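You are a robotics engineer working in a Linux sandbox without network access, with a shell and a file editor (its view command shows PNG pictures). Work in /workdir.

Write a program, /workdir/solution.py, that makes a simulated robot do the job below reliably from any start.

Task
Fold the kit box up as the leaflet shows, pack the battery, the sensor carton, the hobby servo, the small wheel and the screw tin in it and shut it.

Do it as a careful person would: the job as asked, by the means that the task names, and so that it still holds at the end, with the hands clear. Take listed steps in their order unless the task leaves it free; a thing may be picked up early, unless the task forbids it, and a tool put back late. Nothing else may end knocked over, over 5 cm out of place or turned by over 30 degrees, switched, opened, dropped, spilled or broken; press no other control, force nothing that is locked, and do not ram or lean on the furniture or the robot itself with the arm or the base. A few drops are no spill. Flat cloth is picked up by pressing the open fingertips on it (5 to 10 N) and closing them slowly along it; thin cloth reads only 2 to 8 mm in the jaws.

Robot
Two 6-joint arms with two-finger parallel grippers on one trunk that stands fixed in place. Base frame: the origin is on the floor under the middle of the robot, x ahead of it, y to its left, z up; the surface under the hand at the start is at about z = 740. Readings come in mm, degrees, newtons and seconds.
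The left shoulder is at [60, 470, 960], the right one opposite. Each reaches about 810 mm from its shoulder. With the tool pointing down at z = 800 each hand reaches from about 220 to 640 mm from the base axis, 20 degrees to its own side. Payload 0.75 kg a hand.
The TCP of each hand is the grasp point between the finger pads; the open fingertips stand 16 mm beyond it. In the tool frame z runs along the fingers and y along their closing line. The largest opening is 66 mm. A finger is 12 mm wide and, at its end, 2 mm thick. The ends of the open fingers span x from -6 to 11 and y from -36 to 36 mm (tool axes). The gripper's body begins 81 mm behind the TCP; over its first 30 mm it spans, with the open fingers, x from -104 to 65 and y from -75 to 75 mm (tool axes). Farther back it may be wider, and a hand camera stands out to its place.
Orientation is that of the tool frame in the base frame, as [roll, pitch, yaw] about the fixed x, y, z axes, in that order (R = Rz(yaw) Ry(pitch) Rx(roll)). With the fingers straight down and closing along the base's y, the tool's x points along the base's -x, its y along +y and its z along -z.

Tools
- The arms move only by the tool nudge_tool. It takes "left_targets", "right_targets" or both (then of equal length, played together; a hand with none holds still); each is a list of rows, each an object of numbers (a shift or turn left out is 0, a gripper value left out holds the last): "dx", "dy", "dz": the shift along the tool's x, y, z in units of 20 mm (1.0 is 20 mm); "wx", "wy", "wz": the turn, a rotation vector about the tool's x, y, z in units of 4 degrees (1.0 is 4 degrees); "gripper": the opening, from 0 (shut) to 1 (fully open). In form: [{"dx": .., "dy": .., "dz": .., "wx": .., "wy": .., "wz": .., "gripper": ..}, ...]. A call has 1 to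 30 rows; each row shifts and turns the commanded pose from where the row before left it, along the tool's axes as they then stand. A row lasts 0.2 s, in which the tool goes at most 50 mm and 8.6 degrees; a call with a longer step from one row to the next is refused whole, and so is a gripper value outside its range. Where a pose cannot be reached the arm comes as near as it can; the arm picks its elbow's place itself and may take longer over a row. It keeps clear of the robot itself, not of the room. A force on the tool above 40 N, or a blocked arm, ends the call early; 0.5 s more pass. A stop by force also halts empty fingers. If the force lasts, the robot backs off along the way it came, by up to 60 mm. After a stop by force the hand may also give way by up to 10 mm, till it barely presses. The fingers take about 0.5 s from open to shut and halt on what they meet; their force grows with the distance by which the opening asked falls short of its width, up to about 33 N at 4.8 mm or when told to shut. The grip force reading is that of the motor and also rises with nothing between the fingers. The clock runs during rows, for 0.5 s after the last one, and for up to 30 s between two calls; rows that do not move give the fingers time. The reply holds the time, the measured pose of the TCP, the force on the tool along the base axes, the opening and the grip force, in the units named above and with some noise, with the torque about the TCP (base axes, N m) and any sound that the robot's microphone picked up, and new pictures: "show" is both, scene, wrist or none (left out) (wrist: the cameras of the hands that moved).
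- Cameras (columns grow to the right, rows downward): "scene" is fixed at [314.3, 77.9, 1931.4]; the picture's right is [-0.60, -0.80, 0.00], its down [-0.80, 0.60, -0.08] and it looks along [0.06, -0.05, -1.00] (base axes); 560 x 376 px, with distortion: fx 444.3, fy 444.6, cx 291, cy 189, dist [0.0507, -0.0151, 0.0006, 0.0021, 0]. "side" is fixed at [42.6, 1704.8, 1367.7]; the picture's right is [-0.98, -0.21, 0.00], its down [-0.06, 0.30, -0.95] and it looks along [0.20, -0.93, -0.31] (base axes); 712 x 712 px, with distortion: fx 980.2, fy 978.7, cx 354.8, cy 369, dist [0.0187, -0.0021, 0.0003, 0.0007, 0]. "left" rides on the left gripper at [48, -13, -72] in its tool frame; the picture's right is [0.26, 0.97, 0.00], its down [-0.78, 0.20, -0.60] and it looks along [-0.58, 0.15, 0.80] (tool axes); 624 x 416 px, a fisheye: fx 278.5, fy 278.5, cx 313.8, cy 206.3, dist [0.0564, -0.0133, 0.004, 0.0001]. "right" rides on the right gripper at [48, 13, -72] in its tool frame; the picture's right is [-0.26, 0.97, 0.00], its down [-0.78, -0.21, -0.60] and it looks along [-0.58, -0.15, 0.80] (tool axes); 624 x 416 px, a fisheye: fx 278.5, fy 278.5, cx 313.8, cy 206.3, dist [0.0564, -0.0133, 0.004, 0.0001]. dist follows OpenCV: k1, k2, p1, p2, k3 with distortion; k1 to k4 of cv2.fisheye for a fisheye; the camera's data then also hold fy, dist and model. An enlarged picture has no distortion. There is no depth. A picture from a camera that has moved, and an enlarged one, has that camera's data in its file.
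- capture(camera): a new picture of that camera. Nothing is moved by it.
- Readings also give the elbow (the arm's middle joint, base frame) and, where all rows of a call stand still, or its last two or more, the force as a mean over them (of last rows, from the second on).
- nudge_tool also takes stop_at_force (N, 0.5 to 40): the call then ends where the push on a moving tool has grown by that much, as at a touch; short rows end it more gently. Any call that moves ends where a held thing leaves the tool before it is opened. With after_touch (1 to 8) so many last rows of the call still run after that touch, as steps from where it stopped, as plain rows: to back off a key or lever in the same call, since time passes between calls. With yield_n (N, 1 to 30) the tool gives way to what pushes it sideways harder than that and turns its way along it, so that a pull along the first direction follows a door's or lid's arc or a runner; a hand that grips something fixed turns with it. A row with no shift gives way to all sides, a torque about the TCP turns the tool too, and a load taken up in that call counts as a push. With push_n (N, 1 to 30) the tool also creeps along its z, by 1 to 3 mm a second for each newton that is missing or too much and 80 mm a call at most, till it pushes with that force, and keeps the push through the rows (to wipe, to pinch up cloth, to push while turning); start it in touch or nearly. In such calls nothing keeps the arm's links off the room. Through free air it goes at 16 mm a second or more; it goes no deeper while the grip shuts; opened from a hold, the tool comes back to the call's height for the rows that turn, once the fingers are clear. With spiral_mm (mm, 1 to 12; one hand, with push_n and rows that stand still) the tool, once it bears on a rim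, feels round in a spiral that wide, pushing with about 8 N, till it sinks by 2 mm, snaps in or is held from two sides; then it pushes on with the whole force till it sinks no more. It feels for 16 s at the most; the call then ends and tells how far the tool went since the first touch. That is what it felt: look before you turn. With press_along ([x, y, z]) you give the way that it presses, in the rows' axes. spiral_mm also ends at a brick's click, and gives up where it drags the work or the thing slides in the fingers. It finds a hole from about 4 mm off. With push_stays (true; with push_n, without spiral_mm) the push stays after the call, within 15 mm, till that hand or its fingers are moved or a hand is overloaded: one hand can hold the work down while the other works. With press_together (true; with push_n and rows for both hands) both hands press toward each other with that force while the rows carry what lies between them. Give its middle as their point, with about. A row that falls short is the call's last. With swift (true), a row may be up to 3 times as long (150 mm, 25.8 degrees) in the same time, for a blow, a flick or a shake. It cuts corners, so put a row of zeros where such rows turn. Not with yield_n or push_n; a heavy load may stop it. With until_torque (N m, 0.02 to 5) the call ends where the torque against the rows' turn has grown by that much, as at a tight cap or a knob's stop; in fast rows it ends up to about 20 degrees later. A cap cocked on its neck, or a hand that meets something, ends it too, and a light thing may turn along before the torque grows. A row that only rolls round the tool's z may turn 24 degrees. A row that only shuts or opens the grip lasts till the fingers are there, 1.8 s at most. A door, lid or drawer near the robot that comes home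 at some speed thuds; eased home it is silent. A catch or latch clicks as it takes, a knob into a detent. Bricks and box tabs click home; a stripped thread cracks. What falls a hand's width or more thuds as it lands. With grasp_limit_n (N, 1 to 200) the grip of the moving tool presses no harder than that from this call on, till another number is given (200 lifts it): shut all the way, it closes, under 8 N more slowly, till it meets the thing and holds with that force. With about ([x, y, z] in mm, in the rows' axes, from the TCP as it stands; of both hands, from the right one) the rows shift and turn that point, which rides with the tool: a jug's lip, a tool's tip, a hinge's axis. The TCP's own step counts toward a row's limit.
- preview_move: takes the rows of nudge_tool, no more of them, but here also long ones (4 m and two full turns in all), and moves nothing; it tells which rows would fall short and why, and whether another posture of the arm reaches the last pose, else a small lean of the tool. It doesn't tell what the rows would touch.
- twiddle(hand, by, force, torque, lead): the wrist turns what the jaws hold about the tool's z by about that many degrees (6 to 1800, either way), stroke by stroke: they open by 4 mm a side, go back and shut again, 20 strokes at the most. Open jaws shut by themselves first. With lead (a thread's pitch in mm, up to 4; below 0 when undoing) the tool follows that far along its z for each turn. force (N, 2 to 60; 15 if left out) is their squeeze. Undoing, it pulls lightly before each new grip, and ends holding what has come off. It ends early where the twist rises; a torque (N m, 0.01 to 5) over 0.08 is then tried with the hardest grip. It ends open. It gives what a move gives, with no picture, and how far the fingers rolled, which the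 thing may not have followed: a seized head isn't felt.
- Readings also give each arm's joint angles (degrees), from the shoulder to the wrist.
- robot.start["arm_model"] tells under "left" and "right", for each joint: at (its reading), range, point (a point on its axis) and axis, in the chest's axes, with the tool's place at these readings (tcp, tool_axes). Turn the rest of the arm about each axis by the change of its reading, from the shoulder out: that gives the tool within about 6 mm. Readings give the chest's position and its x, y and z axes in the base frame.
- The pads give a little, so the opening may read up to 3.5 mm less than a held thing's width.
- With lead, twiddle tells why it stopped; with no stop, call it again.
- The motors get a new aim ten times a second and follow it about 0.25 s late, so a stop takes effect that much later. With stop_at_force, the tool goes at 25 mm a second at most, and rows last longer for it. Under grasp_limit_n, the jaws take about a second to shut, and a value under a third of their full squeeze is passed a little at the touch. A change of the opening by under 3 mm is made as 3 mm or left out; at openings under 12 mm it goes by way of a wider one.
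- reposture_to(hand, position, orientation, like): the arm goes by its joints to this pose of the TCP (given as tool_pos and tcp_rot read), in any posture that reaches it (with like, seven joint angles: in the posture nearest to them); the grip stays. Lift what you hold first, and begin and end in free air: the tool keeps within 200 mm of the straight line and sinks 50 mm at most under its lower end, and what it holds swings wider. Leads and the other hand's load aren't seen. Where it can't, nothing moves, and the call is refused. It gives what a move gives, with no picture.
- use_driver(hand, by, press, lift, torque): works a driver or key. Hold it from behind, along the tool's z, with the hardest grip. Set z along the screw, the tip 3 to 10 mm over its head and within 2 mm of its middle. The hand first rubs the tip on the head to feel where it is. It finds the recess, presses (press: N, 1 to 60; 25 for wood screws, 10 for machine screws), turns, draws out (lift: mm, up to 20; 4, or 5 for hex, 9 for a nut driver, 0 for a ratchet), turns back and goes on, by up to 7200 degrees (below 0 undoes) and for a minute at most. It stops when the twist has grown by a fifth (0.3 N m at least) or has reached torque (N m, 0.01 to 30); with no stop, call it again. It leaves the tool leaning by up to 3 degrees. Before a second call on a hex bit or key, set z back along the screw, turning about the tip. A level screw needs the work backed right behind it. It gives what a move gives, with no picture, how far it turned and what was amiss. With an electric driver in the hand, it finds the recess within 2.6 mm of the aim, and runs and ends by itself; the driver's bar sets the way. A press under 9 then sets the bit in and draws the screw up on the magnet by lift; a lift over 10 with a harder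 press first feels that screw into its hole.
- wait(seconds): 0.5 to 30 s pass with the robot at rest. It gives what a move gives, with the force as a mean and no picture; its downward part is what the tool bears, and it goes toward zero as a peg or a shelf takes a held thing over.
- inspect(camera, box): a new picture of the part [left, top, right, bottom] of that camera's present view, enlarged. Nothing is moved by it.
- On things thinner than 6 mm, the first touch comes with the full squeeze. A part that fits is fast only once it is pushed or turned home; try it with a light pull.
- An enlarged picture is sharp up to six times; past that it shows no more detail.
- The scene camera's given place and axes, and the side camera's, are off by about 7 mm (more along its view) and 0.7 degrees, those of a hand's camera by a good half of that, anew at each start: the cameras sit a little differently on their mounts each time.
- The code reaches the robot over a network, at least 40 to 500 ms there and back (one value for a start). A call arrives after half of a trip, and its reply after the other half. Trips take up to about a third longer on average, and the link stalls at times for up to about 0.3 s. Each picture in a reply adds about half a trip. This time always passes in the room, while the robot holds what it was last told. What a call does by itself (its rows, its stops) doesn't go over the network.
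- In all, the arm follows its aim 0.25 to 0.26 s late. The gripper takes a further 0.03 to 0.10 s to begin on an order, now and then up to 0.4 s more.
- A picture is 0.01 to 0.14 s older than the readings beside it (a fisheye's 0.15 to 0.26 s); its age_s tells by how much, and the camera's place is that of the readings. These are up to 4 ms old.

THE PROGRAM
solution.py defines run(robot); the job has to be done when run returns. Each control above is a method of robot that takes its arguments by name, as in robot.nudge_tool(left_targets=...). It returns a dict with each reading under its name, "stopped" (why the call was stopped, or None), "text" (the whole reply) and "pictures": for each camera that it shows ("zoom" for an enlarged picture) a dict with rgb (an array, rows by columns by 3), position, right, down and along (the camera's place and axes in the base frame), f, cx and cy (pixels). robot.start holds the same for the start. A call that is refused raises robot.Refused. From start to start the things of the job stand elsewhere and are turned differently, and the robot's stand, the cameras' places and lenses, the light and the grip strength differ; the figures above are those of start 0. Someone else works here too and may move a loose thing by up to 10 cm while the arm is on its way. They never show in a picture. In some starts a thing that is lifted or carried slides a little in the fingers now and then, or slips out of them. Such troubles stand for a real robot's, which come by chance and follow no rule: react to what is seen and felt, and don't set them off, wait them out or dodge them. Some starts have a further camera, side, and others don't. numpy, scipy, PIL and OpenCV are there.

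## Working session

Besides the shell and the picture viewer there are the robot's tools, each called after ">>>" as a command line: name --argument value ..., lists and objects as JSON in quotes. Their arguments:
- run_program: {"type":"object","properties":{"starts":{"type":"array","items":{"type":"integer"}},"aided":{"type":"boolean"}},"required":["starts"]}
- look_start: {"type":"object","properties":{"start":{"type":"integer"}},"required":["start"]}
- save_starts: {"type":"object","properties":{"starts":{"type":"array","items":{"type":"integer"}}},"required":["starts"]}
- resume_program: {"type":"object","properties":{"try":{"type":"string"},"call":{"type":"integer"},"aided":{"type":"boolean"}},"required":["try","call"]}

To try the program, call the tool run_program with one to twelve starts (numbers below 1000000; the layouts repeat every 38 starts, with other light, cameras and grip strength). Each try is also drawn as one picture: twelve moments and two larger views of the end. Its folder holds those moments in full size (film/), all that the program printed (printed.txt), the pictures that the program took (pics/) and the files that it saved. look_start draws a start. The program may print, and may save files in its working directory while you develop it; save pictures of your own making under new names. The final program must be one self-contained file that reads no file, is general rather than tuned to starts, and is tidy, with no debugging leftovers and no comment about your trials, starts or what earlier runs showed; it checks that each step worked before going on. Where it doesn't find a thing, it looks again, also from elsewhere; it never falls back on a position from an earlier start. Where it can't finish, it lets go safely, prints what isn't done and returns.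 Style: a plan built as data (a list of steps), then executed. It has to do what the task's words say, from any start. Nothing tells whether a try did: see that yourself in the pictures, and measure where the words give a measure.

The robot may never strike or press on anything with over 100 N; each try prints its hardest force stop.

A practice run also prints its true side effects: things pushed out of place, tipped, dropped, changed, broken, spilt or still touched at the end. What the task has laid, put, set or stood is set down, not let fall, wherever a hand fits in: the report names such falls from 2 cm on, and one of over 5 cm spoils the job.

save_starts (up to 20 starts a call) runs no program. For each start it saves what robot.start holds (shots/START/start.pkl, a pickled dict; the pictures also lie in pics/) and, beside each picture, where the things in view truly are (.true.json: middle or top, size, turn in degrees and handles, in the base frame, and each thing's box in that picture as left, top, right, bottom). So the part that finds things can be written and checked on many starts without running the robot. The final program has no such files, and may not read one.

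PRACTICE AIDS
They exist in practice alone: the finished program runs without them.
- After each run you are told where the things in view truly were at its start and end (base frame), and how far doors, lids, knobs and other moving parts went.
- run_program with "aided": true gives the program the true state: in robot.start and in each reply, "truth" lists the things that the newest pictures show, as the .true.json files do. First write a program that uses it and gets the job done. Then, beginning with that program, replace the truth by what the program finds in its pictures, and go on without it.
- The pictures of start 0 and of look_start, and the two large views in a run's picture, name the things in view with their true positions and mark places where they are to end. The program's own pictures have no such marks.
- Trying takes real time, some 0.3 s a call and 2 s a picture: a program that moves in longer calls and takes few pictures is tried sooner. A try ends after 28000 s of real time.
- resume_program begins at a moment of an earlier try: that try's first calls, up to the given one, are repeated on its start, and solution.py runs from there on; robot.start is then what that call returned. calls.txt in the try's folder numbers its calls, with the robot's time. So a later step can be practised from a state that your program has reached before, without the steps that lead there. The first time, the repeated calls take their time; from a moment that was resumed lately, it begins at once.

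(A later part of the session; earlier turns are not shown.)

```bash
cd /workdir; cat src/h_job.py
```

```text
# ---------------------------------------------------------------- the job

NEAR, MIDDLE, FAR = 1, 0, -1
FRONT, BACK = -1, 1
CROSSING = HIGH + 38                           # clears the walls even with a thing that has slid in the fingers
WORK_ROOM = mirrored([(60, -228), (162, -140), (162, 200), (138, 315), (75, 382)])


def distance_to(points, hull):
    """How far points lie outside the convex hull of other points, seen from above."""
    hull = cv2.convexHull(np.float32(hull)[:, :2].copy())
    return -np.array([cv2.pointPolygonTest(hull, (float(p[0]), float(p[1])), True) for p in points])


def footprint(box):
    return box.point(np.vstack(box.outlines()))


def between(box, at, n):
    """The box at n + 1 even steps from where it is to another place."""
    way = np.r_[at[:2] - box.at[:2], wrap(at[2] - box.at[2])]
    return [box.moved(box.at + t * way) for t in np.linspace(0, 1, n + 1)]


class Job:
    """The steps. Each begins by looking at how things stand, so that it can be done again after a mishap."""

    def __init__(self, robot):
        self.hands = Hands(robot)
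        self.items = {item.name: item for item in make_items()}
        self.box = Box(0, 0, 0)
        self.holds = {}                        # where a hand is pinning the box down
        self.scene = None                      # the scene camera's corrected place and axes
        self.blind = False                     # whether the scene camera's view is blocked
        self.seen = {'table': False, 'yellow': False}      # which cells of TOP have shown these colours
        self.stand = None                      # the corners of the leaflet's stand
        self.furniture = []
        self.near = 1                          # the sign of the box's x on the robot's side
        self.front, self.rear = self.hands.arms
        self.edge = -np.inf                    # the x of the table's edge
        self.window = {}                       # the range of x in which each side of the box can be worked on

    # -- moving and looking

    def move(self, arm, ways, height=None, **options):
        """Plays ways with one hand, braced by the other if that holds the box; with a height, travels there first."""
        ways = ways if isinstance(ways, list) else [ways]
        self.holds.pop(arm, None)
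        if height is not None:
            if not arm.fits(arm.route(ways[0], height) + ways[1:]):
                ways = [arm.eased(way) for way in ways]
            ways = arm.route(ways[0], height) + ways[1:]
        options.setdefault('brace', next(iter(self.holds), None) if any(w.push[:2].any() for w in ways) else None)
        self.hands.move({arm: ways}, **options)

    def view(self, arm, way=None, height=110):
        """A picture from a hand's camera, taken at a way."""
        if way is None:
            reply = self.hands.call('capture', camera=arm.name)
        else:
            self.move(arm, arm.eased(Way(way.p, way.R, OPENING, dwell=1)), height, show='wrist')
            reply = self.hands.reply
        return View(reply['pictures'][arm.name]).ride_on(arm, self.edge, self.stand)

    def vantage(self, y, z=130, tilt=20, aside=None):
        """A way from which a hand at one end of the box looks along it; or across it, from so far toward the robot."""
        end = (0, np.sign(y))
        return Way(self.box.point(self.near * (aside or 0), y, z),
                   lean(self.box, end, tilt, end if aside is None else (self.near, 0)))

    def look(self, arm, *ways, creases=(), folds=None, height=110):
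        """Finds the box and the angles of some creases anew; folds: the ways in which these may stand."""
        views = [self.view(arm, way, height) for way in ways or [None]]
        box, share, score = locate(self.box, views, creases, folds)
        if share < .6 or score < 18:
            views.append(self.view(arm, Way(arm.goal[0] + vec(-35, 0, 50), arm.goal[1]), height))
            box, share, score = locate(self.box, views, creases, folds)
        if share < .5:
            raise Failed('the box is not where it was')
        if score < 10:
            raise Failed('a panel cannot be made out')
        self.box.at, self.box.fold = box.at, box.fold

    def from_above(self, x, y, z, turn):
        """Pictures from both hands, held high at mirrored places."""
        ways = {arm: Way(vec(x, arm.side * y, z), aim(-Z, rot(Z * arm.side * turn) @ -X), OPENING, dwell=1)
                for arm in self.hands.arms}
        self.hands.move({arm: arm.route(way, 150) for arm, way in ways.items()}, show='wrist')
        return [View(self.hands.reply['pictures'][arm.name]).ride_on(arm) for arm in self.hands.arms]

    def overview(self):
        """Takes both hands aside for a picture from the scene camera; if its view is blocked, the hands take two."""
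        self.holds.clear()
        for arm in self.hands.arms:
            self.hands.swing(arm, vec(150, arm.side * 230, 1030), aim(-Z, -Y * arm.side), arm.home)
        if self.blind:
            return self.from_above(270, 130, 1125, 0)
        view = View(self.hands.call('capture', camera='scene')['pictures']['scene'])
        view.p, view.R = self.scene or (view.p, view.R)
        return [view]

    def hold(self, arm, at, R, force=22):
        """Pins the box down at a point with the shut fingertips."""
        if self.holds.get(arm) == at:
            return
        p, beside = self.box.point(at), arm in self.holds and abs(self.holds[arm][1] - at[1]) < 30
        R = arm.eased(Way(p, arm.eased(Way(p + Z * 60, R)).R)).R
        self.move(arm, [touching(p + Z * (18 if beside else 60), R), touching(p + Z * 6, R, step=25),
                        touching(p, R, force, step=1.5)], 20 if beside else 100, grasp_limit_n=200)
        if abs(arm.tip()[2] - arm.goal[0][2]) > 7:
            raise Failed('the %s hand did not land on the box' % arm.name)
        self.holds[arm] = at

    def hold_floor(self, arm, y, x=0, force=22):
        end = FRONT if arm is self.front else BACK
        self.hold(arm, (x, y, CARD), lean(self.box, (0, end), 26 if y > END else 20, (0, -end)), force)

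    def grip_wall(self):
        """The front hand takes the double wall between its fingers."""
        cut = self.front_cut()
        ways = [cut.way(-3.3, 75, 0, 0, grip=40), cut.way(-3.3, 36, 0, 0, step=10), clamp_way(cut, 0, 36)]
        self.move(self.front, ways, 100, grasp_limit_n=20)
        if not 3 < self.front.width < 14:
            raise Failed('the front wall is not between the fingers')

    def release_wall(self):
        p, R = self.front.pose()
        self.move(self.front, [Way(p, R, 45, dwell=2), Way(p + Z * 70, R)], step=15)

    def let_go(self):
        """Opens what is gripped and lifts both hands clear."""
        self.holds.clear()
        for arm in (self.rear, self.front):
            for _ in range(2):
                p, R = arm.pose()
                grip = min(OPENING, arm.width + 14) if arm.width > 1.5 else 0
                try:
                    if p[2] < TABLE + 140:
                        self.move(arm, [Way(p + Z, R, grip, step=.5, dwell=2), Way(p + Z * 30, R, step=8),
                                        arm.eased(Way(vec(*p[:2], TABLE + 150), R))])
                    break
                except Failed:
                    continue

    def find_again(self):
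        """Looks for the box all over the table; a hand's camera chooses between that place and the last one."""
        if self.scene is None:
            return
        moved = self.box.moved(self.box.at)
        find_box(self.overview(), moved, moved.at[2] + np.arange(-40, 41, 2.), 150)
        if np.linalg.norm(moved.at - self.box.at) > 14:
            views = [self.view(self.front, self.vantage(-150, 220))]
            self.box.at = max((locate(box, views) for box in (self.box, moved)), key=lambda found: found[1])[0].at

    # -- finding things

    def survey(self):
        """Finds the blank, calibrates both arms against it, and finds the things."""
        self.scene = self.stand = None
        for arm in self.hands.arms:
            arm.forget()
        for self.blind, least in ((False, .55), (True, .4)):
            views = self.overview()
            if find_box(views, self.box, np.arange(0, 360, 2.)) > least:
                break
        else:
            raise Failed('the blank is not in sight')
        self.calibrate()
        for view in views:
            if view.arm:
                view.place()
            fit_view(view, self.box, (8, 5, 3, 2), (8, .8))
        self.scene = views[0].p, views[0].R
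        self.near = 1 if cosd(self.box.at[2]) < 0 else -1
        self.front, self.rear = self.hands.arms[::self.near]
        self.search(list(self.items.values()), views)
        self.lay_out()

    def lay_out(self):
        """Notes the furniture, and where a hand fits between the box and the robot's body or the stand."""
        table = self.seen['table']
        self.furniture = [solid(c) for c in (self.stand, find_bin(self.seen['yellow'] & ~table)) if c is not None]
        for arm in self.hands.arms:
            arm.furniture = [BODY] + self.furniture
        self.edge = TOP[0][0] + 10 * (np.flatnonzero(table[:55].sum(1) < 16).max(initial=0) + 1)
        stand = np.inf if self.stand is None else self.stand[:, 0].min()
        for which, body, apart in ((NEAR, 388, 135), (MIDDLE, 355, 135), (FAR, 345, 166)):
            least = max(body, self.edge + 56)
            self.window[which] = least, max(least + 22, min(410, stand - apart))

    def calibrate(self):
        hands, box, sights = self.hands, self.box, []
        middle = vec(385, np.clip(box.point(0, 83, 0)[1], -40, 40), TABLE)
        for arm in hands.arms:
            hands.swing(arm, vec(330, arm.side * 250, 960), aim(-Z, -X), arm.home)
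        for x, y, z, turn, ahead, aside in ((-10, 130, 190, -20, 0, 0), (30, 150, 110, -80, -10, 0),
                                            (-40, 190, 70, -80, 0, -15), (-60, 170, 90, -20, 15, -10),
                                            (20, 170, 70, 40, -15, 5), (-20, 150, 90, 80, 0, 5)):
            hands.move({arm: Way(middle + vec(x, arm.side * y, z),
                                 aim(vec(sind(ahead), arm.side * sind(aside), -1), rot(Z * arm.side * turn) @ -X),
                                 OPENING, dwell=1) for arm in hands.arms}, show='wrist')
            first = not sights
            for arm in hands.arms:
                view = View(hands.reply['pictures'][arm.name]).ride_on(arm)
                shifts, tried = [(0, 0)], []
                if first:
                    arm.mount, shown = fit_mount([view]), box.moved(box.at)
                    view.place()
                    find_box([view], shown, box.at[2] + np.arange(-8, 9, 2.), 90)
                    shifts += [(25, 0), (-25, 0), (0, 25), (0, -25), (box.origin - shown.origin)[:2]]
                for shift in shifts:
                    view.place()
                    view.p = view.p + (*shift, 0)
                    tried.append(fit_view(view, box, (30, 20, 12, 6, 3, 2), (15, 4)))
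                sights.append(max(tried, key=lambda sight: sight.count))
            if first:
                calibrate(box, sights)
        for arm in hands.arms:
            arm.mount = fit_mount([sight.view for sight in sights if sight.view.arm is arm])
        seen = [sight for sight in sights if sight.count >= 35]
        if len(seen) < len(sights) - 2 or calibrate(box, seen) > 1.8:
            raise Failed('the pictures of the blank do not agree')

    def search(self, items, overview):
        """Looks for things all over the table: in the overview, then with the hands' cameras from several places."""
        def scour(views):
            for view in views:
                for item in items:
                    at, score = item.find(view, *TOP)
                    if score > max(item.score, item.sure):
                        item.at, item.score = at, score
                plan = Plan(view, *TOP, 10., 0)
                self.seen = {colour: cells | (plan.maps[colour] > .6) for colour, cells in self.seen.items()}
            if self.stand is None:
                score, corners = max(map(find_stand, views), key=lambda found: found[0])
                self.stand = corners if score > .3 else None

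        for item in items:
            item.score = 0.
        scour(overview)
        for x, y, turn in ((300, 380, 0), (330, 300, 60), (400, 420, -50), (400, 200, 0)):
            scour(self.from_above(x, y, 990, turn))
            if all(item.score for item in items):
                return

    def nearest(self, p):
        return self.hands.left if p[1] > 0 else self.hands.right

    def facing(self, arm, item, height, turn):
        """A way from which a hand looks at a thing: over it, or as much nearer the shoulder as is needed."""
        inward = arm.inward(item.at)
        R = aim(-Z, rot(Z * turn) @ inward)
        for back in range(0, 400, 20):
            p = vec(*item.at[:2], TABLE + height) + inward * back
            if arm.span(p) < 545 and room(self.furniture, p, R, OPENING) > 2 * BERTH:
                break
        return Way(p, R)

    def in_box(self, item):
        return bool(np.all(np.abs(self.box.local(item.grip_point())[:2]) < SIDE - 12))

    def sighted(self, item, view):
        """Looks in a picture for a thing, around where it was; if that was near the box, also on its floor and lid."""
        card = [p for p in self.box.point(lattice((0,), (0, 130, 260), (0,))) if np.hypot(*(p - item.at)[:2]) < 170]
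        for look, middle, reach in [(item, item.at, 160)] + [(look, p, 85) for look in item.on_card for p in card]:
            at, score = look.find(view, middle[:2] - reach, middle[:2] + reach)
            if score > max(.6, look.sure):
                item.at = at
                return True
        return False

    def spot(self, item):
        """Looks closely at where a thing was, and all over the table if it is not there."""
        for remedy in (partial(self.search, [item]), partial(self.topple, item), partial(self.search, [item])):
            if item.at is not None:
                arm = self.nearest(item.at)
                for height, turn in ((110, 0), (190, 60)):
                    if self.sighted(item, self.view(arm, self.facing(arm, item, height, turn))):
                        return
            remedy(self.overview())
        raise Failed('the %s is not in sight' % item.name)

    # -- handling things

    def others(self, item):
        return [other for other in self.items.values() if other is not item and other.at is not None]

    def around(self, item):
        """The other things and the box's standing panels, as solids."""
        panels = [self.box.point(outline) for outline in self.box.outlines() if outline[:, 2].max() > 12]
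        return ([solid(other.top()) for other in self.others(item)]
                + [solid(np.vstack([panel + d for d in np.r_[np.eye(3), -np.eye(3)] * CARD])) for panel in panels])
< truncated lines 295-564 >
...call('wait', seconds=6)
            self.move(arm, back)
            box.fold.update({name: KEEPS * most, **{ear: -40 for ear in ears}})
        raise Failed('the crease does not keep its fold')

    def fold_side(self, which):
        s = which * self.near
        self.box.loose = [('side', s)]
        self.slide(50, which, -50)
        self.fold_panel(self.front, (52, -32 * s), ('side', s), ((s * SIDE, -50), (s, 0), (0, -1)),
                        (12, 12) if which == NEAR else (15, 18), (51.7, 186), 153, 8, 84,
                        (('front ear', s), ('back ear', s)))

    def fold_wing(self, which):
        s = which * self.near
        self.box.loose = [('wing', s)]
        self.slide(140, which, 282)
        self.fold_panel(self.rear, (164, -44 * s), ('wing', s), ((s * WING, 282), (s, 0), (0, 1)),
                        (12, 14) if which == NEAR else (4, 16), (44.4, 169), 160, 2, 94, drag=.45)

    def fold_flap(self):
        self.box.loose = ['flap']
        self.slide(140, MIDDLE, LID_END)
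        self.fold_panel(self.rear, (162, 0), 'flap', ((0, LID_END), (0, 1), (self.near, 0)),
                        (0, 0), (43.4, 163), 112, 0, 52)

    def fold_ear(self, end, which):
        box, s = self.box, which * self.near
        name = ('front ear' if end == FRONT else 'back ear', s)
        arm, holder, pin = (self.front, self.rear, 60) if end == FRONT else (self.rear, self.front, -35)
        box.loose = [name]
        self.slide(50, which, end * 120)
        for _ in range(3):
            self.look(arm, self.vantage(end * 150), creases=(name, ('side', s)) if end == FRONT else (name,),
                      folds=[{name: a} for a in np.arange(-72, 116, 5.)], height=80)
            if box.fold[name] > 80:
                return
            self.hold_floor(holder, pin)
            bend, back = ear_ways(box, s, end, box.fold[name])
            self.move(arm, bend, 80, step=20)
            self.hands.call('wait', seconds=5)
            self.move(arm, back, step=20)
            box.fold[name] = 87
        raise Failed('the ear does not stay in')

    def square_sides(self, y=-55, ears=(('front ear', 1), ('front ear', -1))):
        """Sets both sides upright, so that the inner wall will pass between them."""
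        sides, height = (('side', 1), ('side', -1)), 75 if self.box.fold['front'] < 20 else 130
        for _ in range(3):
            self.look(self.front, self.vantage(-150), creases=(*sides, *ears), height=130)
            leaning = [s for _, s in sides if self.box.fold['side', s] < 87]
            if not leaning:
                return
            self.hold_floor(self.rear, y + 110)
            for s in leaning:
                self.move(self.front, square_ways(Cut(self.box, (s * SIDE, y), (s, 0), (0, -1), 15)), height, step=20)
                self.box.fold['side', s] = 90

    def front_cut(self, y=END):
        return Cut(self.box, (0, -y), (0, -1), (self.near, 0))

    def gauge_front(self):
        """Measures the front wall's angle and the sum of the two creases above it."""
        self.box.loose = ['front']
        folds = [{'front': a, 'top': .2 * b + b * b / 800, 'inner': .8 * b - b * b / 800}
                 for a in (0, *range(10, 92, 5)) for b in (*range(0, 40, 4), *range(40, 181, 10))]
        self.look(self.front, self.vantage(-220), self.front_cut().over(10, 130, 70),
                  creases=('front', 'inner'), folds=folds, height=130)
        fold = self.box.fold
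        return fold['front'], fold['top'] + fold['inner']

    def raise_front(self):
        for _ in range(6):
            front, over = self.gauge_front()
            if front > 30:
                return
            self.hold_floor(self.rear, 74)
            if over < 9:
                self.pinch(self.front, self.front_cut(ROLL), 50.1, max(0, over), 40)
                self.box.fold['inner'] = 14
            else:
                self.move(self.front, raise_ways(self.front_cut(), 50 * sind(over) + 109 * sind(front)), 60, step=20)
                self.box.fold.update(front=46, top=4, inner=15)
        raise Failed('the front wall does not stay up')

    def press_wall(self, y):
        """The rear hand presses on the top of the double wall."""
        box, arm = self.box, self.rear
        p = box.point(self.near * 75, y, HIGH + 2)
        R = arm.eased(Way(p + Z * 25, lean(box, (0, 1), 22, (0, -1)))).R
        self.move(arm, [Way(p + Z * 25, R, 0), Way(p + Z * 8, R, step=8, dwell=1),
                        Way(p, R, push=box.R @ vec(0, -2, -14), step=1.5),
                        Way(p - Z, R, push=box.R @ vec(0, -3, -27), step=.5, dwell=5)], 80)
        self.move(arm, [Way(p + Z * 3, R, step=1), Way(p + Z * 25, R, step=10), Way(box.point(0, 100, 130), R)])

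    def lock_front(self):
        """Rolls the inner wall over the ears, clamps it and works it down until its tabs click into the floor."""
        box, arm, clicks = self.box, self.front, self.hands.clicks
        if box.fold['top'] + box.fold['inner'] > 55:
            self.square_sides(-25, ())
        front, over = self.gauge_front()
        self.hold_floor(self.rear, 74)
        cut = Cut(box, (-self.near * 45, -END), (0, -1), (self.near, 0))
        box.fold.update(front=52, top=35, inner=65)
        roll = roll_ways(cut, front, over) if front < 80 else [cut.way(-3.3, z, 0, 0, grip=40) for z in (75, 16)]
        self.move(arm, roll + [clamp_way(cut, -4, 16)], 130, step=15, grasp_limit_n=200)
        for tilt in (10, 16):
            if arm.width > 11.5:
                z = arm.tip()[2] - TABLE
                self.move(arm, [clamp_way(cut, tilt, z + 1, 4), clamp_way(cut, -4, z - 1)])
        for shift in (3, 0, 6):
            if self.hands.clicks < clicks + 2 and arm.width < 11.5:
                self.move(arm, clamp_way(cut, -4, arm.tip()[2] - TABLE), grasp_limit_n=13)
                self.press_wall(box.local(arm.tip())[1] + shift)
        self.release_wall()
        if self.hands.clicks < clicks + 2 and front < 80:
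            raise Failed('the tabs did not click')
        box.fold.update({'front': 90, 'top': 82, 'inner': 98, ('side', 1): 90, ('side', -1): 90,
                         ('front ear', 1): 90, ('front ear', -1): 90})
        box.loose = []
        self.look(arm, self.vantage(-150))

    def slot(self, item, arm):
        """Where a thing goes in the box, and the tool axes for setting it there."""
        away, left, across = item.slot
        camera = (0, -self.near * arm.side) if across else (self.near, 0)
        return self.box.point(-self.near * away, 4.5 - self.near * left, CARD), lean(self.box, (0, 0), 0, camera)

    def pack(self, name):
        """One hand puts a thing in its place while the other watches the box."""
        item = self.items[name]
        self.slide(10, MIDDLE, 0, 22)
        if item.at is None or not item.laid:
            self.spot(item)
        for arm in self.hands.arms:
            if arm is not self.nearest(item.at) or arm in self.holds:
                self.look(arm, self.vantage(300 if arm is self.rear else -260, 150, 10))
        self.spot(item)
        if self.in_box(item):
            arm = self.nearest(item.at)
            placed = item.laid and np.linalg.norm(item.at[:2] - self.slot(item, arm)[0][:2]) < 14
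            if placed or self.grip_axes(item, arm) is None:
                return
        arm, offset = self.grasp(item)
        watcher = self.rear if arm is self.front else self.front

        def slot_now():
            self.look(watcher)
            return self.slot(item, arm)

        self.carry(item, arm, offset, *self.slot(item, arm), slot_now)
        self.look(watcher)
        if not (self.sighted(item, self.view(arm, Way(*arm.goal), 95)) and self.in_box(item)):
            raise Failed('the %s does not show in the box' % name)

    def check_wings(self):
        """Folds a wing anew that has been pushed outward, since it would catch on the side."""
        self.look(self.rear, self.vantage(380, 190), creases=(('wing', 1), ('wing', -1)))
        for which in (NEAR, FAR):
            if self.box.fold['wing', which * self.near] < 88:
                self.fold_wing(which)

    def gauge_lid(self):
        """Measures the back wall's and the lid's angles while no hand holds them."""
        folds = [{'back': a, 'lid': b} for a in range(0, 91, 5) for b in range(0, 91, 5) if b < 1.2 * a + 10]
        folds += [{'back': a * 2 / 3, 'lid': a / 3} for a in np.arange(1.5, 20, 1.5)]
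        self.look(self.rear, self.vantage(200, 280, 0, 100), self.vantage(380, 190),
                  creases=('back', 'lid'), folds=folds, height=280)
        return self.box.fold['back'], self.box.fold['lid']

    def gauge_gap(self):
        """The front hand finds the box, then sees from low down how high the lit lid or flap begins over the wall."""
        self.box.loose = ['back']
        self.look(self.front, self.vantage(-130, 130, 27, 100), height=80)
        view = self.view(self.front, self.vantage(-190, 50, 30), 80)
        return bright_from(view, self.box), self.box.local(view.p)[1:]

    def loosen_lid(self):
        """Lifts the flat lid by its flap and puts it back, so that a finger will catch its edge."""
        grasp, lift, back = loosen_ways(self.box, self.near)
        self.move(self.rear, grasp, 80, grasp_limit_n=10)
        self.move(self.rear, lift)
        self.hands.call('wait', seconds=6)
        self.move(self.rear, back)

    def lift_lid(self, rest):
        """Bends the back wall up and the lid over, so that they stay standing."""
        up, back = lift_ways(partial(lid_way, self.box, self.near), rest)
        self.move(self.rear, up, 110, step=20)
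        self.hands.call('wait', seconds=6)
        self.move(self.rear, back, step=20)

    def lower_lid(self, rest):
        """The rear hand brings the back wall up and holds the lid half shut; returns the lid's angle."""
        box, front, rear = self.box, self.front, self.rear
        over, down = lower_ways(partial(lid_way, box, self.near), rest)
        self.move(rear, over, 250, step=20)
        if front in self.holds:
            p, R = front.pose()
            self.move(front, [Way(p + Z, R, step=.5), Way(p + box.R @ vec(0, -14, 6), R, step=6),
                              Way(box.point(0, -135, 85), R)], step=20)
        for _ in range(4):
            self.move(rear, down)
            box.fold.update(back=90, lid=64)
            lid = lid_angle(*self.gauge_gap(), box.fold['flap'])
            if 60 < lid < 67.5:
                return lid
            down.p = down.p + Z * np.clip(lid - 64, -8, 8)
        raise Failed('the lid is not where the hand should hold it')

    def tuck(self, lid):
        """The front hand leads the flap behind the front wall while the rear one backs the back wall."""
        box, front, rear, cut = self.box, self.front, self.rear, self.front_cut(0)
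        near, bend = tuck_ways(cut, box.fold['flap'], lid)
        self.move(front, near, step=15)
        self.move(front, bend, brace=rear)
        if front.tip()[2] - bend[-1].p[2] > 10:
            raise Failed('the flap does not go behind the front wall')
        self.hands.move({front: [press_way(cut, 83, 20, 3, step=6), press_way(cut, 86, 5, 3, step=8)],
                         rear: Way(*rear.pose(), push=cut.v(4, 0))})

    def press_lid(self):
        """Presses the lid home, no harder than it needs, and lets the creases settle."""
        box, front, rear, cut = self.box, self.front, self.rear, self.front_cut(0)
        for force in (5, 10, 15):
            way = press_way(cut, 91, force=force, step=4, dwell=2)
            self.move(front, way)
            if front.tip()[2] < way.p[2] or front.force[2] > 16:
                break
        self.hands.call('wait', seconds=8)
        q, S = rear.pose()
        self.move(rear, [Way(q + box.R @ vec(0, 4, 4), S, step=2), Way(q + box.R @ vec(0, 30, 60), S, step=15)])

    def stand_lid(self, rest):
        """With the front wall held down, lifts the lid until it stays standing; returns its two angles."""
        self.hold(self.front, (0, -93, HIGH), lean(self.box, (0, -1), 35, (0, 1)), 24)
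        for _ in range(4):
            if sum(rest) > 60:
                return rest
            if sum(rest) < 3:
                self.loosen_lid()
            else:
                self.lift_lid(rest)
            rest = self.gauge_lid()
        raise Failed('the lid does not stay up')

    def shut(self):
        """Brings the lid over, tucks the flap in behind the front wall and presses the lid home."""
        box = self.box
        box.loose = ['back']
        rest = self.gauge_lid()
        if sum(rest) < 110:
            self.look(self.front, self.vantage(-150))
            rest = self.stand_lid(rest)
        if sum(rest) < 160:
            self.tuck(self.lower_lid(rest))
        else:
            self.move(self.front, press_way(self.front_cut(0), 76), 130, step=20)
        self.press_lid()
        box.fold.update(back=90, lid=90)
        if self.gauge_gap()[0] > HIGH + 10 or sum(self.gauge_lid()) < 168:
            raise Failed('the lid does not stay down')


PLAN = [('find the blank and the things', Job.survey),
        ('make room around the blank', Job.clear),
        ('fold up the far side', Job.fold_side, FAR),
        ('fold up the near side', Job.fold_side, NEAR),
        ('fold in the near front ear', Job.fold_ear, FRONT, NEAR),
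        ('fold in the far front ear', Job.fold_ear, FRONT, FAR),
        ('set the sides upright', Job.square_sides),
        ('fold up the front wall', Job.raise_front),
        ('fold down the inner wall', Job.lock_front),
        ('fold in the far back ear', Job.fold_ear, BACK, FAR),
        ('fold in the near back ear', Job.fold_ear, BACK, NEAR),
        ('fold up the near wing', Job.fold_wing, NEAR),
        ('fold up the far wing', Job.fold_wing, FAR),
        ('fold up the flap', Job.fold_flap),
        ('slide the box between the hands', Job.slide, 10, MIDDLE, 0),
        *[('pack the ' + item.name, Job.pack, item.name) for item in make_items()],
        ('see that the wings still stand', Job.check_wings),
        ('slide the box back if it was pushed', Job.slide, 10, MIDDLE, 0, 22),
        ('shut the lid', Job.shut)]
TRIES = 7


def attempt(job, label, step, *arguments):
    """Does one step; after a mishap, lets go, finds the box again and tries anew."""
    for tried in range(TRIES):
        try:
            if tried:
                job.find_again()
            step(job, *arguments)
            job.box.loose = []
            return True
        except Exception as trouble:
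            print('Trouble trying to %s: %s' % (label, trouble))
            job.let_go()
    return False


def run(robot):
    job = Job(robot)
    for done, step in enumerate(PLAN):
        if not attempt(job, *step):
            print('Not done: ' + '; '.join(label for label, *_ in PLAN[done:]))
            return
    job.let_go()
    print('The box is folded, packed and shut.')
```

```bash
cd /workdir; sed -n 295,564p src/h_job.py
```

```text
    def free_places(self, item, arm, keep_out, margin):
        """Bare places in the open for a thing, within easy reach and outside some outlines; the nearest first."""
        bare = cv2.erode(np.uint8(self.seen['table']), np.ones((2 * int((item.radius + 10) / 10) + 1,) * 2, np.uint8))
        places = np.argwhere(bare) * 10. + TOP[0]
        places = np.c_[places, np.full(len(places), TABLE)]
        places = places[(np.abs(arm.span(places) - 380) < 170) & (places[:, 1] * arm.side > 0)]
        ring = np.array([rot(Z * a) @ vec(120, 0, 112) for a in range(0, 360, 8)])
        places = places[gap(arm.furniture, places[:, None] + ring).min(1) > BERTH + 8]
        for outline, apart in [(other.top(), 26) for other in self.others(item)] + [(o, margin) for o in keep_out]:
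            places = places[distance_to(places, outline) > item.radius + apart]
        if not len(places):
            raise Failed('there is no room for the ' + item.name)
        return places[np.linalg.norm(places[:, :2] - item.at[:2], axis=1).argsort()]

    def stays(self, item, arm, way):
        """Looks at a thing from close above it; returns whether it lies about as it was last seen."""
        was = item.at
        if not self.sighted(item, self.view(arm, way, 65)):
            raise Failed('the %s is no longer where it was' % item.name)
        return np.linalg.norm((item.at - was)[:2]) < 14 and abs(wrap(item.at[2] - was[2], 180)) < 15

    def topple(self, item, overview):
        """Pushes a thing that has slipped and landed on its edge over, to the side with more room."""
        if item.laid:
            return
        look, around, options = item.on_edge(), self.around(item), []
        look.at, _ = max((look.find(view, item.at[:2] - 250, item.at[:2] + 250) for view in overview),
                         key=lambda found: found[1])
        arm = self.nearest(look.at)
        at, score = look.find(self.view(arm, self.facing(arm, look, 120, 0)), look.at[:2] - 30, look.at[:2] + 30)
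        if score < look.sure:
            return
        item.at, p = at, vec(*at[:2], TABLE + THICK + 12)
        for across in (rot(Z * at[2]) @ Y, rot(Z * at[2]) @ -Y):
            ways = [arm.eased(Way(p + across * d, aim(-Z, arm.inward(p)), 0, step=8)) for d in (-32, 12)]
            space, landing = room(around, ways[0].p, ways[0].R, 0), p + across * 35 - Z * THICK
            options.append((space > 0, min(gap(around, landing), landing[0] - self.edge), ways))
        self.move(arm, max(options, key=lambda option: option[:2])[2], 110)

    def open_place(self, item, arm):
        """The place in the open to which a thing is best drawn."""
        p, outlines = item.top_point(), [other.top() for other in self.others(item)] + [footprint(self.box)]
        outlines += [] if self.stand is None else [self.stand]

        def freedom(to):
            gaps = [distance_to(np.linspace(p, to, 8), outline) for outline in outlines]
            return min(min(0, d[1:].min() - min(d[0], item.radius + 5)) * 8 for d in gaps) - np.linalg.norm(to - p)

        places = self.free_places(item, arm, [footprint(self.box)], 45)[:300] + Z * THICK
        return max(places[np.linalg.norm(places - p, axis=1) > 25], key=freedom)

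    def plan_rake(self, item, arm, to):
        """How far from its middle, and with which tool axes, the hand gets at a thing's top to draw it to a place."""
        inward, around, options = arm.inward(item.at), self.around(item), []
        for aside, tilt, swing, turn in lattice((0, item.width / 2 - 10), (-22, -12, 0, 12, 22, 31, 39),
                                                range(-30, 31, 15), range(-100, 101, 25)):
            toward, p = rot(Z * swing) @ inward, item.top_point() + aside * inward
            R = aim(-Z * cosd(tilt) - toward * sind(tilt), rot(Z * turn) @ toward)
            space = min(BERTH, room(arm.furniture, p, R, 0))
            if arm.easy(p, R) and space > 0 and room(around, p, R, 0) > 5:
                awkward = aside + abs(tilt) + abs(swing) / 4 + abs(turn) / 8
                options.append((space - awkward / 20, space, aside * inward, R))
        for slack in (3, BERTH):
            for _, space, aside, R in sorted(options, key=lambda option: -option[0])[:60]:
                first, *ways = sum(rake_ways(item.top_point() + aside, to + aside, R), [])
                if (all(arm.easy(way.p, way.R) and room(around, way.p, way.R, 0) > 5 for way in [first] + ways)
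                        and arm.fits(arm.route(first, 100) + ways, max(-2, space - slack))):
                    return aside, R
        raise Failed('the %s is out of reach' % item.name)

    def rake(self, item, arm):
        """Draws a thing that an upright hand cannot take into the open, with the fingertips on its top."""
        to = self.open_place(item, arm)
        aside, R = self.plan_rake(item, arm, to)
        if not self.stays(item, arm, rake_ways(item.top_point() + aside, to + aside, R)[0][0]):
            return
        aside, R = self.plan_rake(item, arm, to)
        p = item.top_point() + aside + 2 * Z
        self.move(arm, rake_ways(p, to + aside, R)[0], 65)
        for _ in range(4):
            if arm.force[2] < 13:
                p = p - 1.5 * Z
                self.move(arm, touching(p, R, 9, dwell=1))
        if abs(arm.tip()[2] - arm.goal[0][2]) > 7:
            raise Failed('the fingertips did not land on the ' + item.name)
        self.move(arm, rake_ways(p, vec(*to[:2], min(to[2], p[2])) + aside, R)[1])
        item.at[:2] = to[:2]
        self.spot(item)

    def grip_axes(self, item, arm):
        """Tool axes for taking a thing from above, with as much room as may be; None if there is none."""
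        p, inward, around = item.grip_point(), arm.inward(item.at), self.around(item)
        first, step = (rot(Z * item.at[2]) @ X, 180) if item.period else (inward, 30)
        options = [aim(-Z, rot(Z * turn) @ first) for turn in range(0, 360, step)]
        options = [(min(12, room(around, p, R, item.opening)), R) for R in options if R[:, 0] @ inward > -.88
                   and min(room(arm.furniture, p + Z * h, R, OPENING) for h in (0, 30, 60)) > BERTH]
        options = [(space + 4 * R[:, 0] @ inward, R) for space, R in options if space > 3]
        return max(options, key=lambda option: option[0])[1] if options and arm.span(p) < 590 else None

    def grasp(self, item):
        """Takes a thing that was just seen; returns the hand and the thing's middle on its underside in tool axes."""
        for _ in range(7):
            arm, yaw = self.nearest(item.at), item.at[2]
            R = self.grip_axes(item, arm)
            if R is None:
                self.rake(item, arm)
            elif self.stays(item, arm, Way(vec(*item.at[:2], TABLE + 65), R)):
                break
        else:
            raise Failed('the hand does not get at the ' + item.name)
        R = rot(Z * wrap(item.at[2] - yaw, 180)) @ R
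        p = item.grip_point()
        self.move(arm, [Way(p + Z * 30, R, item.opening), Way(p, R, step=8)], step=20)
        if arm.tip()[2] - p[2] > 6:
            raise Failed('the hand met something at the ' + item.name)
        self.move(arm, Way(p, R, 0, dwell=5), grasp_limit_n=25)
        item.laid = False
        if abs(arm.width + 1.5 - item.width) > 5:
            raise Failed('the %s is not properly in the fingers' % item.name)
        return arm, R.T @ (vec(*item.at[:2], TABLE) - p)

    def carry_ways(self, item, arm, p1, R1):
        """Ways that keep a gripped thing low, rise only to pass over the box, and go round the furniture."""
        p0, R0 = arm.pose()
        for corner in [p0] + [vec(min(p0[0], x), *p0[1:]) for x in self.box.at[0] + vec(70, 0)]:
            path = np.r_[np.linspace(p0, corner, 3)[:-1], np.linspace(corner, p1, 9)]
            turns = np.r_[0, 0, np.linspace(0, arm.heading(p1, R1) - arm.heading(corner, R0), 9)]
            off_box = distance_to(path, footprint(self.box)) - item.radius
            path[:, 2] = TABLE + np.interp(off_box, (25, 90), (CROSSING, 45))
            ways = [Way(p0 + Z * 12, R0, step=6)] + [arm.eased(Way(p, rot(Z * a) @ R0)) for p, a in zip(path, turns)]
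            apart = gap(self.furniture, path)
            if apart.min() >= min(apart[0] - 2, item.radius + BERTH) and arm.fits(ways, BERTH):
                break
        return ways

    def set_down(self, arm, p, R):
        """Lowers the hand in stages to a point, or until what it holds rests on something."""
        for ways in ([Way(p + Z * 34, R, step=12), Way(p + Z * 18, R, step=6)], [Way(p + Z * 8, R, step=5)],
                     [Way(p - Z, R, push=-3 * Z, step=3)]):
            self.move(arm, ways, laden=True)
            if arm.tip()[2] - ways[-1].p[2] > 5:
                return

    def carry(self, item, arm, offset, to, R, before_setting_down=None):
        """Carries a gripped thing to a place and sets it down there."""
        (p0, R0), p1 = arm.pose(), to - R @ offset
        ways = self.carry_ways(item, arm, p1, R)
        try:
            self.move(arm, ways, step=25, laden=True)
            if before_setting_down:
                to, R = before_setting_down()
                p1 = to - R @ offset
            self.move(arm, arm.eased(Way(vec(*p1[:2], ways[-1].p[2]), R)), laden=True)
            self.set_down(arm, p1, R)
            if abs(arm.width + 1.5 - item.width) > 6:
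                raise Failed('the %s slipped from the fingers' % item.name)
            if np.linalg.norm((arm.tip() - p1)[:2]) > 12 or arm.tip()[2] - p1[2] > THICK + 6:
                raise Failed('the %s does not go down to its place' % item.name)
        except Failed:
            item.at[:2] = arm.tip()[:2]
            self.hands.call('wait', seconds=2)                 # fingers that have lost the thing take time to shut
            if arm.width > item.width / 2:
                self.move(arm, arm.eased(Way(p0 + Z * 40, R0)), CROSSING, laden=True)
                self.set_down(arm, p0, R0)
                item.at[:2] = p0[:2]
            raise
        p = vec(*p1[:2], max(p1[2], arm.tip()[2] - 2))
        self.move(arm, [Way(p, R, min(OPENING, item.width + 10), dwell=3), Way(p + Z * 25, R, step=8),
                        arm.eased(Way(vec(*p[:2], TABLE + 95), R))], step=20)
        item.at, item.laid = vec(*to[:2], item.at[2] + rotvec(R @ R0.T)[2]), True

    # -- the steps

    def work_place(self, y, which):
        return vec(self.window[which][1] - 12, self.near * y, 90 + 90 * self.near)

    def clear(self):
        """Moves the things that lie where the blank and the fingers will pass."""
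        sweep = between(self.box, self.work_place(50, FAR), 4)
        places = [self.box.moved(self.work_place(50, which)) for which in (FAR, NEAR)]
        keep_out = [np.vstack([footprint(box) for box in sweep]),
                    np.vstack([box.point(np.c_[WORK_ROOM, np.zeros(len(WORK_ROOM))]) for box in places])]

        def in_the_way(item):
            return any(distance_to([item.at], outline)[0] < item.radius + 4 for outline in keep_out)

        for item in self.items.values():
            if item.at is not None and in_the_way(item):
                self.spot(item)
                if in_the_way(item):
                    arm, offset = self.grasp(item)
                    self.carry(item, arm, offset, self.free_places(item, arm, keep_out, 20)[0], arm.goal[1])

    def slide(self, y, which, focus, slack=0):
        """Drags the box square to the robot and its floor to this y, with room for a hand at one side of the focus."""
        box, goal, (least, most) = self.box, self.work_place(y, which), self.window[which]

        def lies_well():
            return (least - slack < box.point(0, focus, 0)[0] < most + slack and abs(box.at[1] - goal[1]) < 20 + slack
                    and abs(wrap(goal[2] - box.at[2])) < 6 + slack / 3)

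        if lies_well():
            return
        filled = box.fold['inner'] > 85 and any(map(self.in_box, self.others(None)))
        for _ in range(5):
            self.look(self.rear, self.vantage(250, 150, 10))
            if lies_well():
                return
            self.holds.clear()
            if filled:
                self.grip_wall()
            else:
                self.hold_floor(self.front, -180 if box.fold['front'] < 20 else -35, force=10)
            self.hold(self.rear, (0, 285, CARD), lean(box, (0, 1), 8, (0, 1)), 10)
            rows = 2 + int(np.linalg.norm(vec(*(goal - box.at)[:2], 4 * wrap(goal[2] - box.at[2]))) / 9)
            sweep, paths = between(box, goal, rows), {}
            for arm in self.hands.arms:
                p, R = arm.goal
                P = [b.point(box.local(p)) for b in sweep]
                along = unit(P[-1] - P[0])
                force = 10.5 + 3.5 * along @ arm.inward(p)
                paths[arm] = [arm.eased(Way(a, b.R @ box.R.T @ R, push=force * (.45 * along - Z)))
                              for a, b in zip(P, sweep)]
                paths[arm][-1].dwell = 2
                paths[arm].append(Way(P[-1], paths[arm][-1].R, push=-force * Z, dwell=1))
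            box.at = goal.copy()
            self.hands.move(paths)
            if filled:
                self.release_wall()
        raise Failed('the box does not follow the hands')

    def pinch(self, arm, cut, width, rest, turn):
        self.move(arm, pinch_ways(cut, width, rest, turn)[0], 60, step=15)
        u, z = cut.finger(arm, -1)
        if abs(z - CARD) > 7:
            raise Failed('the finger did not land beside the crease')
        self.move(arm, pinch_ways(cut, width, rest, turn, -u)[1], step=15, grasp_limit_n=12 if rest < 3 else 10)
        arm.nudge = arm.nudge + Z * (CARD - z)

    def fold_panel(self, arm, pin, name, crease, pitches, size, most, press, least, ears=(), drag=0.):
        """Starts a panel's crease by pinching, then bends it to most, until it stays at least at an angle."""
        box, pinched = self.box, False
        for _ in range(8):
            cut = Cut(box, *crease, pitches[0])
            ways = [cut.over(-55), cut.over(30)] if name != 'flap' else [cut.over(-20), self.vantage(420, 110)]
            splayed = ears if box.fold[name] > 50 else ()
            folds = [{name: a, **dict.fromkeys(splayed, b)}
                     for a in np.arange(0, 125, 4.) for b in ((0, -14, -28, -42) if splayed else (0,))]
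            self.look(arm, *ways, creases=(name, *splayed), folds=folds, height=80)
            angle = box.fold[name]
            if angle >= least:
                return
            self.hold_floor(self.front if arm is self.rear else self.rear, *pin)
            pinched = angle < (16 if pinched else 28)
            if pinched:
                self.pinch(arm, Cut(box, *crease, pitches[0]), size[0], max(0, angle), 32)
                box.fold[name] += 9
                continue
            cut = Cut(box, *crease, pitches[1])
            bend, back = bend_ways(cut, *size, angle, most - 3 * bool(press), press, drag)
            self.move(arm, bend, 70)
            for _ in range(4):
                short = most - cut.bent(arm)
                if short < 1.5 or np.hypot(*cut.finger(arm, 1)) < size[0] - 26:
                    break
                last = bend[-1]
                last.p, last.step, last.dwell = last.p + cut.v(*polar(min(short, 8) * .66, most + 90)), 2, 3
                self.move(arm, last)
            self.hands.call('wait', seconds=6)
```

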